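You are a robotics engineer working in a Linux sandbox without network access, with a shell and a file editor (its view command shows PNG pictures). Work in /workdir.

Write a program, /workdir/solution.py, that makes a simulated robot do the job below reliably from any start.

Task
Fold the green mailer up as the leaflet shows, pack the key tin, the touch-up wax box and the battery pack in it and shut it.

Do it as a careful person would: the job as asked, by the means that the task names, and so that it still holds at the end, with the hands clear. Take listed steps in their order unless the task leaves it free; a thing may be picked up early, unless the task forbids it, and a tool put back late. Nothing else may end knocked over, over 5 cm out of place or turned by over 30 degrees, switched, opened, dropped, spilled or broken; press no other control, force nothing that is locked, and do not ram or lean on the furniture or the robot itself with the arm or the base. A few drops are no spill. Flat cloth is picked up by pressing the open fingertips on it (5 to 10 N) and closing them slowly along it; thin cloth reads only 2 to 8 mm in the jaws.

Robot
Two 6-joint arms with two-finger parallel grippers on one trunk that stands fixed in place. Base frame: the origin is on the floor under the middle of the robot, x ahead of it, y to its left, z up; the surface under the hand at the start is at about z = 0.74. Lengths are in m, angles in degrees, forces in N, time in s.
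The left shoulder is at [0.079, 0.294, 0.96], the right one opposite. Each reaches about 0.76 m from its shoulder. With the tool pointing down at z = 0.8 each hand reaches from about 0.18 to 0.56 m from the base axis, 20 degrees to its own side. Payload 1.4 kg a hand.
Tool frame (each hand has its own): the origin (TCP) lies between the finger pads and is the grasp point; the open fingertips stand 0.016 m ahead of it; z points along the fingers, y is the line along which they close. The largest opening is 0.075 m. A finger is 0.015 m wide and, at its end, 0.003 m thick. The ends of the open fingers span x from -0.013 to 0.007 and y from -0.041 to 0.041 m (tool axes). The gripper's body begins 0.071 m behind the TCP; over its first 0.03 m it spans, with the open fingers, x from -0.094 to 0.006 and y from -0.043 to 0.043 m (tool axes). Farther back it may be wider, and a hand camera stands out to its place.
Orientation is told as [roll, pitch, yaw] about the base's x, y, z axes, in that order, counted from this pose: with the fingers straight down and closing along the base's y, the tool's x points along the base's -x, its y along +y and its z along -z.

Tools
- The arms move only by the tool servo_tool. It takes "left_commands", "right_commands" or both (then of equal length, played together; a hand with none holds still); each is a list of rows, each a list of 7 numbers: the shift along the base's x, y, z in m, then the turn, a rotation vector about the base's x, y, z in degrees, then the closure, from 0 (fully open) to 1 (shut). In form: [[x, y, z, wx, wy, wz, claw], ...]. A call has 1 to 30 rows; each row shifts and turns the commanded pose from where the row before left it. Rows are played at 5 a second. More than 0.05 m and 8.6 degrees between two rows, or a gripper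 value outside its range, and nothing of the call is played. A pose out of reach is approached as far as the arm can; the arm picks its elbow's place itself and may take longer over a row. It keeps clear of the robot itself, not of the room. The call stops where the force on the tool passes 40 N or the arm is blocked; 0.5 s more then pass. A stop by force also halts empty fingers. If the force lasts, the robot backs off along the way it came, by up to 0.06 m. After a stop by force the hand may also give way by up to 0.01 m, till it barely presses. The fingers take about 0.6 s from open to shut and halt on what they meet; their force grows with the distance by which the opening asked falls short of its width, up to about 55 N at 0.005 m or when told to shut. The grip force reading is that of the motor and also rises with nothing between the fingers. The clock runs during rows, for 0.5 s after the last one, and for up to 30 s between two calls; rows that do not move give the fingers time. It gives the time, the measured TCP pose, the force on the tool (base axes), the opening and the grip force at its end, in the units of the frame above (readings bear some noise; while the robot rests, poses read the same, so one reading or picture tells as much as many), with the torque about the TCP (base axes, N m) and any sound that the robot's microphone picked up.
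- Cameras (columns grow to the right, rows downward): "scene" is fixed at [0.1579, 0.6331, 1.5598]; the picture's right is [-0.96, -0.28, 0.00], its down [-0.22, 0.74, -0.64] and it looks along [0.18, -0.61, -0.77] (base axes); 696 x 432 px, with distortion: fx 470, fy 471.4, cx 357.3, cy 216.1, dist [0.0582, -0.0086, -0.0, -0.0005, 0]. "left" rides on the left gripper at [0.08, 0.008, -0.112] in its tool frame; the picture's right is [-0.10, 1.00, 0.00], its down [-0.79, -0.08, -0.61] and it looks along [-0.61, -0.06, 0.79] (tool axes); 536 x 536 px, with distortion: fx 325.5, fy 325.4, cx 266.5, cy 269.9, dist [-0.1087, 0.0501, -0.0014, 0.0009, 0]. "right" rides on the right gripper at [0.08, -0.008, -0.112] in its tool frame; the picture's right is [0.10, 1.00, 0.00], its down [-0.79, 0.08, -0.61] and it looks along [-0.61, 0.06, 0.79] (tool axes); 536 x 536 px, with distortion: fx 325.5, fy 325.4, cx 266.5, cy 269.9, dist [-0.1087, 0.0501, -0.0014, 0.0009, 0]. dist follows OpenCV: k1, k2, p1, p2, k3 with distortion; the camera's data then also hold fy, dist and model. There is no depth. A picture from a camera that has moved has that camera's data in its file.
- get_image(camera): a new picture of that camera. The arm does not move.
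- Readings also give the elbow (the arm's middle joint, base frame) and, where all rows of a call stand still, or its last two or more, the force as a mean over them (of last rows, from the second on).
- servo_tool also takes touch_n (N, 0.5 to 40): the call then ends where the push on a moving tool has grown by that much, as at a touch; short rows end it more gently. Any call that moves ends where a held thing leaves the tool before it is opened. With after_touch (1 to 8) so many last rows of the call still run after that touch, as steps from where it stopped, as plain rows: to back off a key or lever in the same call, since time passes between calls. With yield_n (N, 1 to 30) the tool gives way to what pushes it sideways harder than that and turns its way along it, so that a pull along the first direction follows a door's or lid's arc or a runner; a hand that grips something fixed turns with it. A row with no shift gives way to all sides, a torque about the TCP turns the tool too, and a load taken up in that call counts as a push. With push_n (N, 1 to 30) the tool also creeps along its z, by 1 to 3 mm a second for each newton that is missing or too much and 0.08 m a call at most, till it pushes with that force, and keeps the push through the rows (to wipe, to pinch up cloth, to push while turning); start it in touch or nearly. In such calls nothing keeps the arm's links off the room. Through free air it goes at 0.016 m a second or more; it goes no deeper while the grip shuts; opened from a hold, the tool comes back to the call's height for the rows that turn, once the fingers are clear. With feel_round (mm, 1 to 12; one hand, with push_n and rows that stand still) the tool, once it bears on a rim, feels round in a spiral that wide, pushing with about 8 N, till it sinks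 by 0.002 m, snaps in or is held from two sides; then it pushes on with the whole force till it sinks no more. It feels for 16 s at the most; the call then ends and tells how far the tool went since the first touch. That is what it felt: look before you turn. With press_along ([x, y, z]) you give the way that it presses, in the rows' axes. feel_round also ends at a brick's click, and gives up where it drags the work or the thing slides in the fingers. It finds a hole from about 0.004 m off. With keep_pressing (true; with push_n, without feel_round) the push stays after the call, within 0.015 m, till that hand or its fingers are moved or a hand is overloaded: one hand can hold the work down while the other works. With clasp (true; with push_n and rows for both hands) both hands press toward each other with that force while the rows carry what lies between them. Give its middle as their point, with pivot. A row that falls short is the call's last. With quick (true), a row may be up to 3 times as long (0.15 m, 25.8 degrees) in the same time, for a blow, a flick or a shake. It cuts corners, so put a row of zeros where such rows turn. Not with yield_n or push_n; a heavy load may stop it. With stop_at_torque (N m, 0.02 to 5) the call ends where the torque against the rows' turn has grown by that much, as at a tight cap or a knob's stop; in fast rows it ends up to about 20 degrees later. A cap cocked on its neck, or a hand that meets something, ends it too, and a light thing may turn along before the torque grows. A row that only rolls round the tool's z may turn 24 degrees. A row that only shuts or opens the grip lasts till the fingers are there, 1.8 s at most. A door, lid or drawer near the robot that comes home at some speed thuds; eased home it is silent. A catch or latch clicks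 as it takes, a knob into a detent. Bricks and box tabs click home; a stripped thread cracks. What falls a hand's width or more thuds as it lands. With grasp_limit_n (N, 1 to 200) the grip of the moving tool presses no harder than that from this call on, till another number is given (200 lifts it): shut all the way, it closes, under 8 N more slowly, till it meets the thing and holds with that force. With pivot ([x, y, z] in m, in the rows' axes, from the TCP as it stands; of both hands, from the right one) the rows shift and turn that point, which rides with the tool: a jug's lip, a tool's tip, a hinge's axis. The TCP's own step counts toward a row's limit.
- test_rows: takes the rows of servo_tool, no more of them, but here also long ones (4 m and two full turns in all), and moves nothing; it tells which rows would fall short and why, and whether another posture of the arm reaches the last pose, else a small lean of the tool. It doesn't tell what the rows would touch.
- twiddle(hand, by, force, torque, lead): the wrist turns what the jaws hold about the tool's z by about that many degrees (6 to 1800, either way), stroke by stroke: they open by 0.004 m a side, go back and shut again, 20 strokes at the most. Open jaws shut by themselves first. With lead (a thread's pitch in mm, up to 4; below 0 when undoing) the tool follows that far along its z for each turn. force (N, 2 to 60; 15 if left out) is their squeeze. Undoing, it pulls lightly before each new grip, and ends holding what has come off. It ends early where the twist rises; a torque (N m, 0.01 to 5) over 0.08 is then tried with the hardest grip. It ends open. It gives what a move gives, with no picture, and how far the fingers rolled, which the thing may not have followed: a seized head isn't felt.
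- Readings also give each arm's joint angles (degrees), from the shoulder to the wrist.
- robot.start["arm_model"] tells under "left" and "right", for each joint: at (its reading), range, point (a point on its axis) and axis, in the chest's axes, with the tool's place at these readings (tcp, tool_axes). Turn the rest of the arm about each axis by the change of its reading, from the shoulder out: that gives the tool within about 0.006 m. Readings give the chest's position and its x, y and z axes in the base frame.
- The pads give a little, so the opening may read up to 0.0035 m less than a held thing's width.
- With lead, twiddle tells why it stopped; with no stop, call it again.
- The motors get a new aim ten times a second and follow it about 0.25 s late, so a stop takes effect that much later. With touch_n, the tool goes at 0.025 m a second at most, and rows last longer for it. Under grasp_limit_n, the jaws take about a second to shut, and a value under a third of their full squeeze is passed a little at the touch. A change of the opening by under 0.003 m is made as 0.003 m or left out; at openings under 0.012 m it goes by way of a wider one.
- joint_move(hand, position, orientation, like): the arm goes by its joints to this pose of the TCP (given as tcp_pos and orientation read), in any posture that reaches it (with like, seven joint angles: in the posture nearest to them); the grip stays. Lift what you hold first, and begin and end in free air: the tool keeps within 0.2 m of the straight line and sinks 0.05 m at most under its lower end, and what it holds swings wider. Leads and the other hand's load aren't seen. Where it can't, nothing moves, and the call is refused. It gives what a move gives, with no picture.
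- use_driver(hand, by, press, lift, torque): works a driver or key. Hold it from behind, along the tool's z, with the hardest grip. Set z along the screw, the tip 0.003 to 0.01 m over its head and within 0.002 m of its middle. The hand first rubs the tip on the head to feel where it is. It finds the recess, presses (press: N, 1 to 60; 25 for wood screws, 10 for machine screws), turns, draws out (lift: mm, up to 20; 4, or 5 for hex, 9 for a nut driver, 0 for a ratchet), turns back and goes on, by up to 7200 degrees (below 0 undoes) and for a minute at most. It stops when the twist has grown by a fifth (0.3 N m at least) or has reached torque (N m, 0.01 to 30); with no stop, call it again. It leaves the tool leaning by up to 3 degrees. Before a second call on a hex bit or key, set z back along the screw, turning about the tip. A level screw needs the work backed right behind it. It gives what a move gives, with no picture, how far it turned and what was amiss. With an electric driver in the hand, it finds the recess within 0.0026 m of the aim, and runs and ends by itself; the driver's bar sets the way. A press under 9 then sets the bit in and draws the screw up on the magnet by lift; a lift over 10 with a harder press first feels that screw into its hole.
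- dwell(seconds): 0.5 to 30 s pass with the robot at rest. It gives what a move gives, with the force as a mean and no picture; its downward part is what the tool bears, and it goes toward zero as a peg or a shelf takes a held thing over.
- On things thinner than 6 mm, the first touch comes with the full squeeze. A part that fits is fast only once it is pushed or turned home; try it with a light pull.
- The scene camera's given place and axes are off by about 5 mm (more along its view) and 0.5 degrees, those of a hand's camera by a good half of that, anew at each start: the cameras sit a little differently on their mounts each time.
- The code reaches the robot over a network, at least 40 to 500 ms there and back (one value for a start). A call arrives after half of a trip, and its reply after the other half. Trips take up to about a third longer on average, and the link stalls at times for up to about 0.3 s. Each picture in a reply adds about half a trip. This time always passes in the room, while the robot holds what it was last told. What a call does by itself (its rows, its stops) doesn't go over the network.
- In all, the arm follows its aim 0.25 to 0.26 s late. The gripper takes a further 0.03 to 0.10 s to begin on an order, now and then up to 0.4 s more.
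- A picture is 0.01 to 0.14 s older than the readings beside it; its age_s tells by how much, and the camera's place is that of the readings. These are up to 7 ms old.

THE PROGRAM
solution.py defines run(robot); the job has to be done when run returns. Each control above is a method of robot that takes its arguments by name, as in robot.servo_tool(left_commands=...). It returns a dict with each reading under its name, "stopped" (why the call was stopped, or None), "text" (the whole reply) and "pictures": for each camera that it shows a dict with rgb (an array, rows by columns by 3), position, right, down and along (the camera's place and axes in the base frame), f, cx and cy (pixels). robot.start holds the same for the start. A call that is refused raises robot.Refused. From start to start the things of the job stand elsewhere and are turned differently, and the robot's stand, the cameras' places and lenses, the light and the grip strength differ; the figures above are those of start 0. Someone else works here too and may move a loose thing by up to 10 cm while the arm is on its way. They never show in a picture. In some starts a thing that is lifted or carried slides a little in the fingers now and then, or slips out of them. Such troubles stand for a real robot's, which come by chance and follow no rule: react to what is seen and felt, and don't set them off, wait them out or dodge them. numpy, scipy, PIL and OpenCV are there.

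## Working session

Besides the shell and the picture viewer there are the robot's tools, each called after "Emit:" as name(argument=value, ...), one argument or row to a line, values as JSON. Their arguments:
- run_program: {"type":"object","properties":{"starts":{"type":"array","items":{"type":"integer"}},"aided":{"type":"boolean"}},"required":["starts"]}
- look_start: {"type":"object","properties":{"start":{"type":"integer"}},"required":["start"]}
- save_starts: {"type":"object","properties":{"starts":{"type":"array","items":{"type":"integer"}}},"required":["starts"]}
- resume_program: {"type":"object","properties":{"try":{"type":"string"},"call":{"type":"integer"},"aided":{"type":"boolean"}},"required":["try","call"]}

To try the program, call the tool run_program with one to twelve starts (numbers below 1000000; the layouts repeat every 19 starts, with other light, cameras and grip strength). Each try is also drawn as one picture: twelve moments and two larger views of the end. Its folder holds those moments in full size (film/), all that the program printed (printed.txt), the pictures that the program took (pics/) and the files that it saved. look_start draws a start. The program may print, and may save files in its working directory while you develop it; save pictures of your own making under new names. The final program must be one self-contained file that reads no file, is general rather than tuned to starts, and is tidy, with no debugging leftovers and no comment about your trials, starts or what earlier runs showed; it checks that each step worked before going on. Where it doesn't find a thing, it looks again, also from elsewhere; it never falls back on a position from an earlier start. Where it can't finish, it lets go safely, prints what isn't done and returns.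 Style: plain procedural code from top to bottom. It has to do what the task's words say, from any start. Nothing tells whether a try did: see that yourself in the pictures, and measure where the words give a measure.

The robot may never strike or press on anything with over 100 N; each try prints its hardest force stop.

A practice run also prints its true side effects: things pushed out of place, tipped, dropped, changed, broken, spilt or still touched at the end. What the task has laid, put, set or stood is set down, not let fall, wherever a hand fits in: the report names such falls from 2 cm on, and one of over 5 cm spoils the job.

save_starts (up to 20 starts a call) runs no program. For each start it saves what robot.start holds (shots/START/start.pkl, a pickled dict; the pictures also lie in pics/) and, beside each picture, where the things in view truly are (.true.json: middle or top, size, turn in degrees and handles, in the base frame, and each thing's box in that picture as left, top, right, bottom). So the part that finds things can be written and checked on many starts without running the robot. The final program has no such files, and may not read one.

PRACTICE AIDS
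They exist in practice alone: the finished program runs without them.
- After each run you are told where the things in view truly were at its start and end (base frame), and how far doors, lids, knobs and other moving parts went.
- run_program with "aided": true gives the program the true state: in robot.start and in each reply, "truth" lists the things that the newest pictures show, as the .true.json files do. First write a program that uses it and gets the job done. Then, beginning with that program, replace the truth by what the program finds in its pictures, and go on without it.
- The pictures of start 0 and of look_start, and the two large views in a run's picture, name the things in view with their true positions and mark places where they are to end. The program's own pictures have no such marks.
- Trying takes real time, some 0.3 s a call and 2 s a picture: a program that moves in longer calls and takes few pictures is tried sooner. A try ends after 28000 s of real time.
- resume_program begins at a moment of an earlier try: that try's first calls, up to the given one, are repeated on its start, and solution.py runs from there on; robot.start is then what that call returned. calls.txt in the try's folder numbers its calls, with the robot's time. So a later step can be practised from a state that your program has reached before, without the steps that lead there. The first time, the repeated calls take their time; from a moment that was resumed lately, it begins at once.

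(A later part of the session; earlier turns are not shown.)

```bash
cd /workdir/src; cat a_kin.py b_model.py c_vision.py
```

```text
"""Folds the green mailer, packs the three things in it and shuts it.

Lengths are in mm and angles in degrees; metres appear only in the robot's calls.
The mailer's frame has its origin under the middle of its base, x toward the lid, y to the left.
"""
import re
from types import SimpleNamespace

import cv2
import numpy as np
from scipy import ndimage
from scipy.spatial.transform import Rotation

S = SimpleNamespace()

HANDS = ("left", "right")
SIDE = {"left": 1, "right": -1}
OTHER = {"left": "right", "right": "left"}
TABLE = 740.0
DOWN = np.diag([-1.0, 1.0, -1.0])
UP = np.array([0.0, 0.0, 1.0])
TIP = np.array([0.0, 0.0, 16.0])
OPENING = 75.0
RAD = np.pi / 180


class Trouble(Exception):
    pass


# ---------------------------------------------------------------- rotations and arms

def vec(*v):
    return np.array(v, float)


def unit(v):
    return np.asarray(v, float) / np.linalg.norm(v)


def turn(w):
    """Matrix of the rotation vector w."""
    return cv2.Rodrigues(np.asarray(w, float) * RAD)[0]


def turn_of(R):
    return Rotation.from_matrix(R).as_rotvec(degrees=True)


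def rx(a):
    return turn([a, 0, 0])


def ry(a):
    return turn([0, a, 0])


def rz(a):
    return turn([0, 0, a])


JOINT_RANGE = np.array([[-148, 173], [-88, 118], [2, 175], [-88, 88], [2, 178], [-118, 118]], float)


def arm_chain(h, q):
    """TCP, tool axes, and a point and the direction of each joint's axis at the angles q."""
    s = SIDE[h]
    points = np.array([[60, 300, 919.1], [80, 300, 960], [80, 300, 1224], [20, 300, 1469],
                       [-19.5, 300, 1543], [20, 264.7, 1543]]) * [1, s, 1]
    axes = np.array([[0, 0, -s], [0, 1, 0], [0, 1, 0], [0, 1, 0], [-s, 0, 0], [0, 1, 0]], float)
    R, t = np.eye(3), np.zeros(3)
    for j in range(6):
        points[j], axes[j] = t + R @ points[j], R @ axes[j]
        step = turn(axes[j] * q[j])
        R, t = step @ R, points[j] + step @ (t - points[j])
    return t + R @ [64, 133.7 * s, 1543], R @ [[1, 0, 0], [0, 0, -s], [0, s, 0]], points, axes


def arm_pose(h, q):
    return arm_chain(h, q)[:2]


def arm_angles(h, p, R):
    """Joint angles for a tool pose, and how far they are inside the arm's range."""
    mirror = np.diag([1.0, SIDE[h], 1.0])
    R = mirror @ R @ mirror
    wrist = mirror @ p - R @ [44, 0, 166.3] - [60, 300, 960]
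    q1 = -np.arctan2(wrist[1], wrist[0]) / RAD
    R = rz(q1) @ R
    q5 = np.arccos(np.clip(-R[1, 2], -1, 1)) / RAD
    pitch = np.arctan2(R[0, 2], R[2, 2]) / RAD % 360
    roll = (ry(pitch) @ rx(-q5)).T @ R @ rx(-90)
    x = np.hypot(*wrist[:2]) - 20 - 74 * np.sin(pitch * RAD)
    z = wrist[2] - 74 * np.cos(pitch * RAD)
    upper, fore = 264.0, np.hypot(60, 245)
    bend = np.arccos(np.clip((x * x + z * z - upper ** 2 - fore ** 2) / (2 * upper * fore), -1, 1))
    q2 = (np.arctan2(x, z) - np.arctan2(fore * np.sin(bend), upper + fore * np.cos(bend))) / RAD
    q3 = (bend + np.arctan2(60, 245)) / RAD
    q = vec(q1, q2, q3, pitch - q2 - q3, q5, np.arctan2(roll[0, 2], roll[0, 0]) / RAD)
    spare = min((q - JOINT_RANGE[:, 0]).min(), (JOINT_RANGE[:, 1] - q).min(), upper + fore - np.hypot(x, z) - 4)
    return q, spare


def block(x, y, z):
    return np.array([[a, b, c] for a in x for b in y for c in z], float)


def tube(a, b, radius):
    along = unit(b - a)
    u = unit(np.cross(along, [0.3, 0.5, 0.8]))
    ring = [np.cos(t) * u + np.sin(t) * np.cross(along, u) for t in np.arange(10) * np.pi / 5]
    return np.vstack([a + (b - a) * k + radius * np.array(ring) for k in np.linspace(0, 1, 6)])


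def arm_parts(h, q, gap):
    """Convex point sets that cover the fingers, the gripper and the arm."""
    p, R, points, axes = arm_chain(h, q)
    parts = [np.vstack([block((back, 6), (s * gap / 2, s * (gap / 2 + thick)), (z,))
                        for z, back, thick in ((16, -6, 2), (-40, -50, 21), (-66, -94, 28))]) for s in (1, -1)]
    parts += [block((-94, 6), (-45, 45), (-101, -66)), tube(vec(-44, 0, -100), vec(-44, 0, -200), 33),
              block((-14, 40, 102), (-20, 20), (-136, -108))]
    wrist = p - R @ [44, 0, 166.3]
    return [part @ R.T + p for part in parts] + [
        tube(wrist - 35 * SIDE[h] * axes[4], wrist + 90 * SIDE[h] * axes[4], 34), tube(wrist, points[3], 42),
        tube(points[3], points[2], 50), tube(points[2], points[1], 50)]


# ---------------------------------------------------------------- the mailer

CARD = 2.8
HALF_CARD = CARD / 2


def cut_out():
    """Each panel as its parent, a point and the direction of its hinge, and its outline in the flat blank."""
    def mirrored(points):
        return [(x, -y) for x, y in points[::-1]]

    def whole(points):
        return points + mirrored(points)

    panels = {
        "base": (None, None, None, whole([(-59, 98.3), (59, 98.3)])),
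        "front": ("base", (-59, 0), (0, 1), whole([(-121.8, 10), (-121.8, 95.1), (-59, 95.1)])),
        "back": ("base", (59, 0), (0, -1), whole([(59, 95.1), (119.5, 95.1), (122.1, 88)])),
        "lid": ("back", (122.1, 0), (0, -1), whole([(122.1, 87.2), (236.3, 87.2)])),
        "flap": ("lid", (236.3, 0), (0, -1),
                 whole([(236.3, 82.5), (273, 82.5), (283, 79.5), (290.2, 71.7), (293, 62)]))}
    ear = [(63, 95.1), (63, 147), (66, 150), (104, 150), (117.7, 124), (119.7, 95.1)]
    wing = [(123.5, 87.2), (129, 105), (141, 120), (157, 132.3), (173, 141.1), (210, 141.1), (228.6, 87.2)]
    for h, s in SIDE.items():
        for name, parent, outline in (
                ("front ear", "front", [(-x, y) for x, y in ear[::-1]]),
                ("back ear", "back", ear),
                ("outer", "base", [(-59.5, 98.3), (-59.5, 161.4), (59.5, 161.4), (59.5, 98.3)]),
                ("top", h + " outer", [(-56, 161.4), (-55.6, 168.2), (55.6, 168.2), (56, 161.4)]),
                ("inner", h + " top", [(-55.6, 168.2), (-52.5, 229.6), (52.5, 229.6), (55.6, 168.2)]),
                ("wing", "lid", wing)):
            panels[h + " " + name] = (parent, (0, s * outline[0][1]), (s, 0), outline if s > 0 else mirrored(outline))
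    return panels


PANELS = cut_out()
NAMES = list(PANELS)
OUTLINES = [np.array(PANELS[name][3], float) for name in NAMES]


def lineage(name):
    return [] if name is None else [name] + lineage(PANELS[name][0])


CARRIES = np.array([[a in lineage(b) for b in NAMES] for a in NAMES])


def inside(points, outline, margin=0.0):
    """Which points lie within a convex outline, by at least the margin."""
    sides = np.roll(outline, -1, 0) - outline
    sides = sides / np.linalg.norm(sides, axis=1)[:, None]
    d = points[..., None, :] - outline
    return (d[..., 0] * sides[:, 1] - d[..., 1] * sides[:, 0] >= margin).all(-1)


def outline_marks():
    """Points along all outlines: place, outward direction, panel, and the hinge they lie on (0 on a cut edge)."""
    marks = []
    for i, outline in enumerate(OUTLINES):
        for a, b in zip(outline, np.roll(outline, -1, 0)):
            length = np.linalg.norm(b - a)
            count = int((length - 3) / 4)
            for k in range(count):
                t = (b - a) / length
                p, out = a + t * (1.5 + (length - 3) * (k + 0.5) / count), vec(-t[1], t[0])
                beyond = [j for j, other in enumerate(OUTLINES) if j != i and inside(p + out, other)]
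                notch = p[0] < -120 and abs(p[1]) < 10
                tab = abs(p[1]) > 229 and 18 < abs(p[0]) < 42
                if not (notch or tab):
                    marks.append((*p, *out, i, max(i, beyond[0]) if beyond else 0))
    marks = np.array(marks)
    return marks[:, :2], marks[:, 2:4], marks[:, 4].astype(int), marks[:, 5].astype(int)


MARK_AT, MARK_OUT, MARK_PANEL, MARK_HINGE = outline_marks()

# The estimate holds the mailer's place, its hinge angles and the errors of the arms and the cameras.
PLACE = np.arange(3)
ANGLE = {name: 2 + i for i, name in enumerate(NAMES) if i}
OFFSET = {"left": 19 + np.arange(6), "right": 25 + np.arange(6)}
SAG = {"left": 31 + np.arange(6), "right": 37 + np.arange(6)}
MOUNT = {"left": 43 + np.arange(6), "right": 49 + np.arange(6), "scene": 55 + np.arange(6)}
SAG_SPREAD = vec(0.25, 0.3, 0.35, 0.5, 0.4, 0.5)


def begin_estimate():
    spread = np.full(61, 0.15)
    spread[PLACE] = 20, 20, 5
    for h in HANDS:
        spread[OFFSET[h]] = 1, 0.8, 1, 2.5, 1.4, 2
        spread[SAG[h]] = SAG_SPREAD
        spread[MOUNT[h]] = 0.25, 0.25, 0.25, 2, 2, 2
    spread[MOUNT["scene"]] = 0.4, 0.4, 0.4, 4, 4, 6
    S.x, S.cov = np.zeros(61), np.diag(spread ** 2)
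    S.seen_at = {h: np.zeros(6) for h in HANDS}


def angle(name):
    return S.x[ANGLE[name]]


def expect(name, value, spread):
    i = ANGLE[name]
    S.x[i] = value
    S.cov[i, :] = S.cov[:, i] = 0
    S.cov[i, i] = spread ** 2


def may_have_moved(shift, yaw):
    S.cov[PLACE, PLACE] += vec(shift, shift, yaw) ** 2


def mailer_frame(x=None):
    x = S.x if x is None else x
    return vec(x[0], x[1], TABLE), rz(x[2])


def panel_frames(x):
    """Origin and axes of each panel's mid-plane in the base frame, for points given as in the flat blank."""
    origin, R = mailer_frame(x)
    frames = {"base": (origin + [0, 0, HALF_CARD], R)}
    for name in NAMES[1:]:
        parent, point, axis, _ = PANELS[name]
        t, R = frames[parent]
        fold, point = turn(vec(*axis, 0) * x[ANGLE[name]]), vec(*point, 0)
        frames[name] = t + R @ (point - fold @ point), R @ fold
    return frames


def on_panel(name, point, angles=None):
    """Where a point of a panel is in the mailer's frame, with some of the hinges set to other angles."""
    x = S.x.copy()
    x[PLACE] = 0
    for hinge, value in (angles or {}).items():
        x[ANGLE[hinge]] = value
    t, R = panel_frames(x)[name]
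    return t + R @ np.asarray(point, float) - [0, 0, TABLE]


# ---------------------------------------------------------------- seeing the mailer

def read_pose(reply, h):
    R = Rotation.from_euler("xyz", reply[h + "_orientation"], degrees=True).as_matrix() @ DOWN
    return np.array(reply[h + "_tcp_pos"]) * 1000, R


def make_shot(reply, name):
    """A picture with its camera's data, its green parts and the arms' readings."""
    data = reply["pictures"][name]
    rgb = cv2.GaussianBlur(data["rgb"].astype(np.float32), (0, 0), 0.8)
    excess = rgb[..., 1] - rgb[..., 0]
    green = np.clip((excess / (rgb[..., 1] + rgb[..., 0] + 8) - 0.02) / 0.09, 0, 1) * (rgb[..., 1] > 0.97 * rgb[..., 2])
    shot = SimpleNamespace(
        name=name, rgb=rgb, excess=excess, green=green.astype(np.float32), lens=data,
        place=np.array(data["position"]) * 1000, axes=np.array([data["right"], data["down"], data["along"]]).T,
        q={h: arm_angles(h, *read_pose(S.reply, h))[0] for h in HANDS},
        gap={h: S.reply[h + "_finger_gap"] * 1000 for h in HANDS})
    if name in HANDS:
        keep = sag_kept(name, shot.q[name])
        i = SAG[name]
        S.x[i] *= keep
        S.cov[i, :] *= keep
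        S.cov[:, i] *= keep
        S.cov[i, i] += (1 - keep ** 2) * SAG_SPREAD ** 2 + 0.08 ** 2
        S.seen_at[name] = shot.q[name]
    shot.clear = clear_view(shot)
    return shot


def take(name):
    return make_shot(S.robot.get_image(camera=name), name)


def sag_kept(h, q):
    return np.exp(-np.linalg.norm((q - S.seen_at[h]) * [1, 1, 1, 1, 1, 0.5]) / 70)


def joint_error(h, q, x=None):
    x = S.x if x is None else x
    return x[OFFSET[h]] + x[SAG[h]] * sag_kept(h, q)


def twists(points, axes):
    return np.hstack([np.cross(points, axes), axes]) * RAD


def camera_of(shot, x):
    """The camera's true place and axes, and how each unknown moves it (as a twist)."""
    place, axes, moves = shot.place, shot.axes, np.zeros((len(x), 6))
    if shot.name in HANDS:
        h, q = shot.name, shot.q[shot.name]
        p0, R0 = arm_pose(h, q)
        p1, R1, points, joint_axes = arm_chain(h, q + joint_error(h, q, x))
        place, axes = p1 + R1 @ R0.T @ (place - p0), R1 @ R0.T @ axes
        moves[OFFSET[h]] = twists(points, joint_axes)
        moves[SAG[h]] = moves[OFFSET[h]] * sag_kept(h, q)
    i = MOUNT[shot.name]
    place = place + axes @ x[i[3:]]
    moves[i[:3]], moves[i[3:], :3] = twists(place, axes.T), axes.T
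    return place, axes @ turn(x[i[:3]]), moves


def project(shot, camera, points):
    local = (points - camera[0]) @ camera[1]
    u, v = (local[..., k] / np.maximum(local[..., 2], 1) for k in (0, 1))
    k1, k2, p1, p2, k3 = shot.lens["dist"]
    r2 = np.minimum(u * u + v * v, 2.0)
    scale = 1 + r2 * (k1 + r2 * (k2 + r2 * k3))
    return np.stack([shot.lens["f"] * (u * scale + 2 * p1 * u * v + p2 * (r2 + 2 * u * u)) + shot.lens["cx"],
                     shot.lens["fy"] * (v * scale + 2 * p2 * u * v + p1 * (r2 + 2 * v * v)) + shot.lens["cy"]], -1)


def sample(image, pixels):
    pixels = np.clip(pixels, -9, 9999).astype(np.float32)
    flat = pixels.reshape(len(pixels), -1, 2)
    return cv2.remap(image, flat[..., 0], flat[..., 1], cv2.INTER_LINEAR).reshape(pixels.shape[:-1] + image.shape[2:])


def clear_view(shot):
    """1 where neither arm covers the picture."""
    camera = camera_of(shot, S.x)
    mask = np.ones(shot.green.shape, np.uint8)
    for h in HANDS:
        parts = arm_parts(h, shot.q[h] + joint_error(h, shot.q[h]), shot.gap[h])
        for part in parts[:4] if h == shot.name else parts:
            part = part[(part - camera[0]) @ camera[1][:, 2] > 25]
            if len(part) > 2:
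                cv2.fillConvexPoly(mask, cv2.convexHull(np.clip(project(shot, camera, part), -3e3, 3e3).astype(np.int32)), 0)
    return cv2.erode(mask, np.ones((11, 11), np.uint8), borderValue=0).astype(np.float32)


def visible_edges(shot, x, panels):
    """The outline marks of these panels at which the camera should see the green end: pixel, outward direction,
    panel, and how each unknown shifts them along that direction."""
    camera = camera_of(shot, x)
    frames = list(panel_frames(x).values())
    origins, axes = np.array([f[0] for f in frames]), np.array([f[1] for f in frames])
    folded = np.r_[True, x[3:19] > 40]
    use = np.flatnonzero(panels[MARK_PANEL] & folded[MARK_HINGE])
    panel, R, cut = MARK_PANEL[use], axes[MARK_PANEL[use]], MARK_HINGE[use] == 0
    points = origins[panel] + np.einsum("nij,nj->ni", R[:, :, :2], MARK_AT[use])
    out = np.einsum("nij,nj->ni", R[:, :, :2], MARK_OUT[use])
    rays = camera[0] - points
    distance = np.linalg.norm(rays, axis=1)
    facing = (rays * R[:, :, 2]).sum(1) / distance
    points = points + HALF_CARD * np.sign(facing)[:, None] * R[:, :, 2]
    pixels = project(shot, camera, points)
    good = (np.abs(facing) > 0.15) & (-rays @ camera[1][:, 2] > 40) & (cut | (facing < 0))
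    if good.any():
        good &= sample(shot.clear, pixels) > 0.9
    tan_edge = cut & ((rays * out).sum(1) * CARD * shot.lens["f"] / distance ** 2 > 1.3)
    beyond = points + out * (2.5 / np.maximum(np.abs(facing), 0.4))[:, None]
    for i, outline in enumerate(OUTLINES):
        b = (camera[0] - origins[i]) @ axes[i]
        for behind, a in enumerate(((points - origins[i]) @ axes[i], (beyond - origins[i]) @ axes[i])):
            share = a[:, 2] / (a[:, 2] - b[2] + 1e-9)
            hit = (share < 1) & (panel != i) & inside((a + (b - a) * share[:, None])[:, :2], outline, -1.5)
            good &= ~(hit & ~tan_edge) if behind else ~(hit & (share > 0))
    points, pixels, out, panel, normal = points[good], pixels[good], out[good], panel[good], R[good, :, 2]
    slopes = np.stack([project(shot, camera, points + 0.1 * e) - pixels for e in np.eye(3)], -1) * 10
    across = np.einsum("nij,nj->ni", slopes, np.cross(normal, out))[:, ::-1] * [1, -1]
    across *= (np.sign(np.einsum("ni,nij,nj->n", across, slopes, out)) / (np.linalg.norm(across, axis=1) + 1e-9))[:, None]
    g = np.einsum("ni,nij->nj", across, slopes)
    lines = np.hstack([g, np.cross(points, g)])
    J = -lines @ camera[2].T
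    J[:, :2] = g[:, :2]
    J[:, 2] = lines @ twists(origins[:1], axes[:1, :, 2])[0]
    for i, name in enumerate(NAMES[1:], 1):
        _, point, axis, _ = PANELS[name]
        hinge = twists(origins[i] + axes[i] @ vec(*point, 0), axes[i] @ vec(*axis, 0))
        J[:, ANGLE[name]] = lines @ hinge * CARRIES[i, panel]
    return pixels, across, panel, J


def edge_profile(shot, pixels, across, reach):
    """How much the picture looks like green ending, at each whole pixel from -reach to reach across the edges."""
    path = pixels[:, None] + across[:, None] * np.arange(-reach - 3, reach + 4)[:, None]
    green, excess, clear = sample(shot.green, path), sample(shot.excess, path), sample(shot.clear, path)
    drop = np.minimum(green[:, :-6], green[:, 1:-5]) - np.minimum(green[:, 4:-2], green[:, 5:-1])
    return np.maximum(drop, 0) * clear[:, 3:-3], excess[:, 2:-4] - excess[:, 4:-2]


def read_edges(shots, x, panels, reach):
    """The profiles of the edges in all the pictures, with their panels and how each unknown shifts them."""
    parts = []
    for shot in shots:
        pixels, across, panel, J = visible_edges(shot, x, panels)
        if len(J):
            parts.append((*edge_profile(shot, pixels, across, reach), panel, J))
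    empty = np.zeros((0, 2 * reach + 1))
    return [np.concatenate(part) for part in zip((empty, empty, np.zeros(0, int), np.zeros((0, len(x)))), *parts)]


def search_edges(shots, panels, reach=70):
    """The best start for a fit among all estimates that the present uncertainty allows."""
    profile, _, _, J = read_edges(shots, S.x, panels, reach)
    if len(J) < 8:
        return S.x
    values, vectors = np.linalg.eigh(S.cov)
    root = vectors * np.sqrt(np.maximum(values, 0))
    _, sizes, ways = np.linalg.svd(J @ root, full_matrices=False)
    root = root @ ways[:max(1, (sizes > 0.15 * np.sqrt(len(J))).sum())].T
    shifts = J @ root
    width = np.median(np.linalg.norm(shifts, axis=1))
    tries, rng = np.zeros((1, root.shape[1])), np.random.default_rng(0)
    for spread in (1.2, 0.6, 0.35, 0.2, 0.12, 0.07, 0.04):
        blur = max(1.0, 0.35 * spread * width)
        score = np.minimum(ndimage.gaussian_filter1d(profile, blur, axis=1) * max(1, 0.6 * blur), 1)
        score[:, [0, -1]] = 0
        tries = np.vstack([tries, tries[rng.integers(len(tries), size=1500)] + rng.normal(0, spread, (1500, root.shape[1]))])
        at = np.clip(np.rint(tries @ shifts.T).astype(int) + reach, 0, 2 * reach)
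        total = score[np.arange(len(J)), at].sum(1) - 0.8 * (tries ** 2).sum(1)
        tries = tries[np.argsort(-total)[:25]]
    return S.x + root @ tries[0]


def fit_edges(shots, panels):
    """Fits the estimate to the edges of these panels. Gives it with its covariance, and how many marks of each
    panel were found and were to be seen."""
    x, prior = search_edges(shots, panels), np.linalg.inv(S.cov + 1e-9 * np.eye(len(S.x)))
    for reach in (9, 6, 4, 3):
        profile, slope, panel, J = read_edges(shots, x, panels, reach)
        if len(J) < 8:
            return S.x, S.cov, np.zeros(len(NAMES)), np.zeros(len(NAMES))
        rows, steps = np.arange(len(J)), np.arange(-reach, reach + 1)
        k = np.clip((slope * (profile > 0.45) * np.exp(-0.7 * (steps / reach) ** 2)).argmax(1), 1, 2 * reach - 1)
        before, peak, after = slope[rows, k - 1], slope[rows, k], slope[rows, k + 1]
        found = (profile[rows, k] > 0.45) & (peak >= np.maximum(before, after)) & (peak > 2)
        miss = steps[k] + (after - before) / (2 * np.maximum(2 * peak - before - after, 1e-3)) * found
        step = np.zeros(len(x))
        for _ in range(4):
            weight = found / (1 + ((miss - J @ step) / (0.35 * reach)) ** 2) / 1.6 ** 2
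            information = prior + J.T @ (J * weight[:, None])
            step = np.linalg.solve(information, J.T @ (weight * miss) - prior @ (x - S.x))
        x = x + step
    found &= np.abs(miss - J @ step) < 1.8
    return x, np.linalg.inv(information), np.bincount(panel, found, len(NAMES)), np.bincount(panel, None, len(NAMES))


def scan_hinge(shots, name, low, high, panels):
    """The angle of a hinge at which the pictures show most of the edges that it carries."""
    x, values = S.x.copy(), np.arange(low, high + 0.1, 2.0)
    scores = [(read_edges(shots, x, panels & CARRIES[NAMES.index(name)], 2)[0].max(1) - 0.3).sum()
              for x[ANGLE[name]] in values]
    return values[np.argmax(scores)], max(scores)


def fit_all(shots, unsure):
    sure = ~CARRIES[[NAMES.index(name) for name in unsure]].any(0)
    if unsure:
        before = S.x.copy()
        S.x = fit_edges(shots, sure)[0].copy()
        for k, (name, (low, high)) in enumerate(unsure.items()):
            later = CARRIES[[NAMES.index(n) for n in list(unsure)[k + 1:]]].any(0)
            value, score = scan_hinge(shots, name, low, high, ~later)
            if score > 3:
                S.x[ANGLE[name]] = before[ANGLE[name]] = value
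            expect(name, before[ANGLE[name]], 3 if score > 3 else 10)
        S.x = before
    return fit_edges(shots, np.ones(len(NAMES), bool))


def track(shots, unsure=None):
    """Brings the estimate up to date with pictures, also where the mailer has moved more than it should have.
    unsure gives hinges with the ranges to search them in. Tells which share of the edges was found."""
    x, cov, fits = S.x, S.cov, []
    for shift, yaw in ((0, 0), (10, 3), (30, 8)):
        S.x, S.cov = x.copy(), cov.copy()
        may_have_moved(shift, yaw)
        fit = fit_all(shots, unsure or {})
        fits.append((fit[2].sum() * 0.88 ** len(fits) - 4 * len(fits), fit))
        if max(f[2].sum() / (f[3].sum() + 9) for _, f in fits) > (0.55 if shift else 0.75):
            break
    S.x, S.cov, S.found, S.shown = max(fits, key=lambda entry: entry[0])[1]
    return (S.found.sum() + 10) / (S.shown.sum() + 20)


def look(name, unsure=None):
    return track([take(name)], unsure)


def correct(J, miss, spread):
    gain = S.cov @ J.T @ np.linalg.inv(J @ S.cov @ J.T + np.eye(len(miss)) * spread ** 2)
    S.x, S.cov = S.x + gain @ miss, S.cov - gain @ J @ S.cov
```

```bash
cd /workdir/src; cat d_motion.py e_find.py
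```

```text
# ---------------------------------------------------------------- moving

STIFFNESS = vec(5200, 5200, 4000, 330, 300, 170)


def begin(robot):
    S.robot, S.reply = robot, robot.start
    S.aim = {h: read_pose(robot.start, h) for h in HANDS}
    S.gap = {h: OPENING for h in HANDS}
    S.clicks, S.carried = 0, None
    begin_estimate()


def pad(sign, gap):
    """The end of one finger's pad, in the tool's frame."""
    return vec(0, sign * gap / 2, 16)


def at(point, R, tip=TIP):
    """The TCP pose that puts a point of the tool at a point of the mailer's frame."""
    origin, axes = mailer_frame()
    return origin + axes @ (np.asarray(point, float) - R @ tip), axes @ R


def pushing(h, point, R, force, tip=TIP):
    """The pose to ask of the soft joints, so that the tool stands at the point and pushes with this force."""
    p, R = at(point, R, tip)
    q, spare = arm_angles(h, p, R)
    if spare < -3:
        raise Trouble("a place is out of the %s hand's reach" % h)
    _, _, points, axes = arm_chain(h, q)
    return arm_pose(h, q + np.cross(axes, p + R @ tip - points) @ mailer_frame()[1] @ force / STIFFNESS)


def true_pose(h):
    q = arm_angles(h, *read_pose(S.reply, h))[0]
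    return arm_pose(h, q + joint_error(h, q))


def tip_place(h, tip=TIP):
    """Where a point of the tool is, in the mailer's frame."""
    p, R = true_pose(h)
    origin, axes = mailer_frame()
    return axes.T @ (p + R @ tip - origin)


def aim_for(h, pose):
    q = arm_angles(h, *pose)[0]
    q, spare = arm_angles(h, *arm_pose(h, q - joint_error(h, q)))
    if spare < 0.5 or arm_angles(h, *pose)[1] < -3:
        raise Trouble("a place is out of the %s hand's reach" % h)
    return arm_pose(h, q)


def ease(h, pose, gap=OPENING):
    """How far a pose is from the end of the arm's range, and from the plate on the robot's chest."""
    q, spare = arm_angles(h, *pose)
    points = np.vstack(arm_parts(h, q, gap)[:5])
    plate = np.hypot(np.maximum(points[:, 0] - 165, 0), np.maximum(np.abs(points[:, 2] - 822) - 23, 0)).min()
    return min(spare, plate - 22)


def leaned(h, pose, tip=TIP):
    """The pose with the tool leaning about its tip, as far as the arm needs to reach there with ease."""
    p, R = pose
    point = p + R @ tip
    axis = unit(np.cross(point - [60, 300 * SIDE[h], 0], [0, 0, 1]))
    for lean in range(0, 70, 3):
        tilted = turn(axis * lean) @ R
        if arm_angles(h, point - tilted @ tip, tilted)[1] > 9:
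            return point - tilted @ tip, tilted
    return pose


def line(h, poses, step=30.0):
    """Rows along straight lines through the poses. A pose may carry the jaws' gap as a third item."""
    rows = [(*S.aim[h], S.gap[h])]
    for pose in poses:
        rows += steps(rows[-1], (*aim_for(h, pose[:2]), pose[2] if len(pose) > 2 else rows[-1][2]), step)
    return rows[1:]


def arc(h, pose, gap=None):
    """Rows along which all joints turn evenly to the pose."""
    q0, q1 = arm_angles(h, *S.aim[h])[0], arm_angles(h, *aim_for(h, pose))[0]
    fine = [arm_pose(h, q0 + (q1 - q0) * k / 8) for k in range(9)]
    count = int(8 * max(max(np.linalg.norm(a[0] - b[0]) / 40, np.linalg.norm(turn_of(a[1] @ b[1].T)) / 8)
                        for a, b in zip(fine, fine[1:]))) + 1
    return [(*arm_pose(h, q0 + (q1 - q0) * k / count), S.gap[h] if gap is None else gap) for k in range(1, count + 1)]


def steps(start, end, step=45.0, swivel=8.0):
    """Rows along the straight line between two poses with their gaps."""
    (p0, R0, gap0), (p1, R1, gap1) = start, end
    w = turn_of(R1 @ R0.T)
    count = int(max(np.linalg.norm(p1 - p0) / step, np.linalg.norm(w) / swivel)) + 1
    return [(p0 + (p1 - p0) * k, turn(w * k) @ R0, gap0 + (gap1 - gap0) * k) for k in np.arange(1, count + 1) / count]


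def play(paths, **options):
    """Plays rows for one hand or both. Tells whether all of them were played. Card that slips between the
    jaws stops a call like a lost thing; unless a thing is carried, the rows then go on."""
    while any(paths.values()):
        count, commands = min(30, max(len(rows) for rows in paths.values())), {}
        for h, rows in paths.items():
            commands[h + "_commands"] = []
            for p1, R1, gap in (rows + [rows[-1]] * count)[:count]:
                p0, R0 = S.aim[h]
                row = [*(p1 - p0) / 1000, *turn_of(R1 @ R0.T), np.clip(1 - gap / OPENING, 0, 1)]
                commands[h + "_commands"].append([float(value) for value in row])
                S.aim[h], S.gap[h] = (p1, R1), gap
        S.reply = S.robot.servo_tool(**commands, **options)
        stop = S.reply["stopped"] or ""
        S.clicks += str(S.reply.get("heard")).count("click")
        if stop or any("out of reach" in key for key in S.reply):
            for h in HANDS if "force" in stop else paths:
                S.aim[h] = read_pose(S.reply, h)
            if "left the tool" not in stop or S.carried:
                return False
            row = re.search(r"row (\d+)", stop)
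            done = int(row.group(1)) - 1 if row else count - 1
            paths = {h: rows[min(done, len(rows) - 1):] for h, rows in paths.items()}
            paths = {h: steps((*S.aim[h], rows[0][2]), rows[0]) + rows[1:] for h, rows in paths.items()}
        elif all(len(rows) <= count for rows in paths.values()):
            break
        else:
            paths = {h: rows[min(count, len(rows) - 1):] for h, rows in paths.items()}
    return True


def glide(h, poses, step=30.0, **options):
    return play({h: line(h, poses, step)}, **options)


def swing(h, pose, gap=None):
    """Moves through free air. A hand that ends far from its aim has had its aim reset by a stop, and goes on."""
    done = play({h: arc(h, pose, gap)})
    if not done or np.linalg.norm(read_pose(S.reply, h)[0] - S.aim[h][0]) > 9:
        S.aim[h] = read_pose(S.reply, h)
        done = play({h: arc(h, pose, gap)})
    return done


def set_gap(h, gap, **options):
    return play({h: [(*S.aim[h], gap)]}, **options)


def sided(h, R):
    """A pose of the left hand, as it is for the left hand or mirrored for the right one."""
    mirror = np.diag([1.0, SIDE[h], 1.0])
    return mirror @ R @ mirror


def far_pose(h):
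    """A pose in which the arm leaves the scene camera a free view."""
    return (vec(225, 530, 990), rz(25) @ DOWN) if h == "left" else (vec(290, -420, 960), rz(10) @ DOWN)


def rest_pose(h):
    """A pose above the mailer from which the hand's camera sees all of it."""
    place = vec(np.clip(S.x[0] - 45, 300, 400), np.clip(S.x[1], -100, 100) + 125 * SIDE[h], 990)
    return place, sided(h, rz(-30) @ ry(-15) @ DOWN)


def rest(*hands):
    play({h: arc(h, rest_pose(h)) for h in hands})


# ---------------------------------------------------------------- finding the mailer, the hands and the things

def placed(points, places):
    """The points of a body that lies on the table, for each of these places (x, y and yaw)."""
    c, s = np.cos(places[:, 2:] * RAD), np.sin(places[:, 2:] * RAD)
    x, y, z = np.moveaxis(points, -1, 0)
    return np.stack([places[:, :1] + c * x - s * y, places[:, 1:2] + s * x + c * y, TABLE + z + 0 * c], -1)


def shown_at(shots, images, points):
    """Sums over the pictures of the values at the points, and of how well the points are in view."""
    total = cover = 0
    for shot, image in zip(shots, images):
        camera = camera_of(shot, S.x)
        rays, pixels = points - camera[0], project(shot, camera, points)
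        clear = sample(shot.clear, pixels) * (rays @ camera[1][:, 2] > 0.6 * np.linalg.norm(rays, axis=-1))
        total, cover = total + sample(image, pixels) * clear, cover + clear
    return total, cover


def best_place(score, middle, spread, count):
    """Searches ever more narrowly for the place with the highest score."""
    rng = np.random.default_rng(0)
    tries = middle + rng.uniform(-1, 1, (count, 3)) * spread
    for step in (12, 7, 4, 2, 1, 0):
        scores = score(tries)
        best = tries[np.argsort(-scores)[:12]]
        tries = np.vstack([best, best[rng.integers(12, size=250)] + rng.normal(0, step, (250, 3))])
    return best[0], scores.max()


def match_mailer(shots, middle, spread):
    """The place at which the mailer, folded as it is, covers the most green, and how well it does."""
    origin, axes = mailer_frame()
    points = np.vstack([(t + (0.9 * outline + 0.1 * outline.mean(0)) @ R[:, :2].T - origin) @ axes
                        for (t, R), outline in zip(panel_frames(S.x).values(), OUTLINES)])

    def score(places):
        total, cover = shown_at(shots, [2 * shot.green - 1 for shot in shots], placed(points, places))
        return (total / np.maximum(cover, 1)).mean(1)

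    return best_place(score, middle, spread, 30000)


def side_view(h, x, y):
    return leaned(h, (vec(x, y * SIDE[h], 950), sided(h, rz(-25) @ ry(-10) @ DOWN)))


def wide_views():
    """Ever more pictures of the table: the scene with the arms out of the way, then from the hands."""
    play({h: arc(h, far_pose(h), OPENING) for h in HANDS})
    shots = [take("scene")]
    yield shots
    for x, y in ((430, 260), (560, 220), (330, 120)):
        play({h: arc(h, side_view(h, x, y)) for h in HANDS})
        shots += [take(h) for h in HANDS]
        yield shots


def find_mailer(middle, spread):
    for shots in wide_views():
        S.x[PLACE], share = match_mailer(shots, middle, spread)
        may_have_moved(12, 4)
        if share > 0.6 and track(shots[:1] + shots[1:][-2:]) > 0.45:
            return
    raise Trouble("the mailer was not found")


def survey(unsure=None):
    """Looks at the mailer with both hands from above, and searches for it if it isn't where it should be."""
    rest(*HANDS)
    may_have_moved(3, 1)
    if track([take(h) for h in HANDS], unsure) < 0.4:
        find_mailer(S.x[PLACE].copy(), vec(150, 150, 50))
        rest(*HANDS)
        track([take(h) for h in HANDS], unsure)


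def find_fingertips(shot):
    """Corrects the camera's place on its mount from where the open fingertips show against the green card."""
    h = shot.name
    p, R = arm_pose(h, shot.q[h] + joint_error(h, shot.q[h]))
    camera, rows, misses = camera_of(shot, S.x), [], []
    for s in (1, -1):
        tip = p + R @ [6, s * (shot.gap[h] / 2 + 2), 16]
        pixel = project(shot, camera, tip)
        along = unit(pixel - project(shot, camera, tip - R @ [0, 5 * s * 0.3, 5]))
        a, b = np.meshgrid(np.arange(-26, 18, 0.25), np.arange(-22, 22, 0.25), indexing="ij")
        window = pixel + a[..., None] * along + b[..., None] * vec(along[1], -along[0])
        excess = sample(shot.excess, window)
        card = np.median(excess[-20:])
        labels = ndimage.label(excess < (card + np.percentile(excess[:40], 10)) / 2)[0]
        finger = labels == np.argmax(np.bincount(labels[0], minlength=2)[1:]) + 1
        if np.median(sample(shot.green, window)[-20:]) < 0.8 or not finger.any() or a[finger].max() > 16:
            return False
        seen = window[finger & (a > a[finger].max() - 2)].mean(0)
        slopes = np.stack([project(shot, camera, tip + 0.1 * e) - pixel for e in np.eye(3)], -1) * 10
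        J = np.zeros((2, len(S.x)))
        J[:, MOUNT[h]] = -np.hstack([slopes, np.cross(tip, slopes)]) @ camera[2][MOUNT[h]].T
        rows.append(J)
        misses.append(seen - pixel)
    correct(np.vstack(rows), np.concatenate(misses), 0.7)
    return True


def learn_arm(h):
    """Looks at the flat blank from several postures, which shows the errors of the arm's readings."""
    s = SIDE[h]
    middle = vec(np.clip(S.x[0], 300, 390), S.x[1], TABLE)
    for shift, R in (((20, 80, 170), rz(-30) @ ry(-5)), ((0, 80, 120), rz(-80) @ ry(-5)),
                     ((30, 60, 130), rz(-50) @ ry(5) @ rx(-20)), ((10, 60, 100), rz(-50) @ ry(-20) @ rx(15)),
                     ((40, 30, 100), rz(10))):
        swing(h, leaned(h, (middle + vec(*shift) * [1, s, 1], sided(h, R @ DOWN))), OPENING)
        look(h)
    for x in (0, 15, 30):
        swing(h, leaned(h, (vec(np.clip(S.x[0], 285, 420) + x, S.x[1], TABLE + 60), sided(h, rz(-20) @ ry(-8) @ DOWN))))
        shot = take(h)
        found = find_fingertips(shot)
        track([shot])
        if found:
            break
    swing(h, far_pose(h))


def thing_colours(shot):
    """How much more red, and how much more yellow, each pixel is than the table."""
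    logs = np.log(shot.rgb + 14)
    tints = np.stack([logs[..., 0] - logs[..., 1], logs[..., 1] - logs[..., 2]], -1)
    table = (shot.clear > 0) & (shot.green < 0.2) & (shot.rgb[..., 1] > 50) & (shot.rgb[..., 1] < 235)
    a, b = np.moveaxis(tints - (np.median(tints[table], axis=0) if table.any() else 0), -1, 0)
    return {"red": np.clip((a - b - 0.08) / 0.17, 0, 1) * (a > -0.12),
            "yellow": np.clip((b - np.abs(a) - 0.08) / 0.2, 0, 1) * (1 - shot.green)}


def match_thing(shots, thing, middle, reach):
    """The place near the middle at which the pictures show the thing's outline in its colour, and how well."""
    images = [thing_colours(shot)[thing.colour].astype(np.float32) for shot in shots]
    half, share = vec(*thing.size[:2]) / 2, np.linspace(-0.85, 0.85, 6)
    out = np.repeat([[1, 0], [-1, 0], [0, 1], [0, -1]], len(share), 0)
    rim = out + np.abs(out[:, ::-1]) * np.tile(share, 4)[:, None]

    def score(places):
        total = cover = 0
        for shot, image in zip(shots, images):
            eye = placed(np.zeros((1, 3)), places) - camera_of(shot, S.x)[0]
            yaw = np.arctan2(out[:, 1], out[:, 0]) + places[:, 2:] * RAD
            height = thing.size[2] * (np.cos(yaw) * eye[..., 0] + np.sin(yaw) * eye[..., 1] > 0)
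            rings = [shown_at([shot], [image], placed(np.dstack([np.broadcast_to(ring, (*yaw.shape, 2)), height]), places))
                     for ring in (rim * half / 2, rim * half - 2.5 * out, rim * half + 3 * out, rim * half + 9 * out)]
            total += sum((2 * value - clear).sum(1) * sign for (value, clear), sign in zip(rings, (1, 1, -1, -1)))
            cover += sum(clear.sum(1) for _, clear in rings)
        return total / np.maximum(cover, 4 * len(rim))

    xs, ys = (np.arange(m - reach, m + reach + 1, 5.0) for m in middle[:2])
    grid = np.stack([*np.meshgrid(xs, ys, indexing="ij"), np.full((len(xs), len(ys)), TABLE + 10)], -1)
    total, cover = shown_at(shots, images, grid)
    colour = total / np.maximum(cover, 1)
    blobs = ndimage.gaussian_filter(colour, 2.5) - ndimage.gaussian_filter(colour, 7)
    blobs *= (blobs == ndimage.maximum_filter(blobs, 7)) & (grid[..., 0] > 150) & (np.abs(grid[..., 1]) < 500)
    spots = grid.reshape(-1, 3)[np.argsort(-blobs.ravel())[:4]]
    return sorted((best_place(score, vec(x, y, 0), vec(10, 10, 90), 400) for x, y, _ in spots), key=lambda fit: -fit[1])
```

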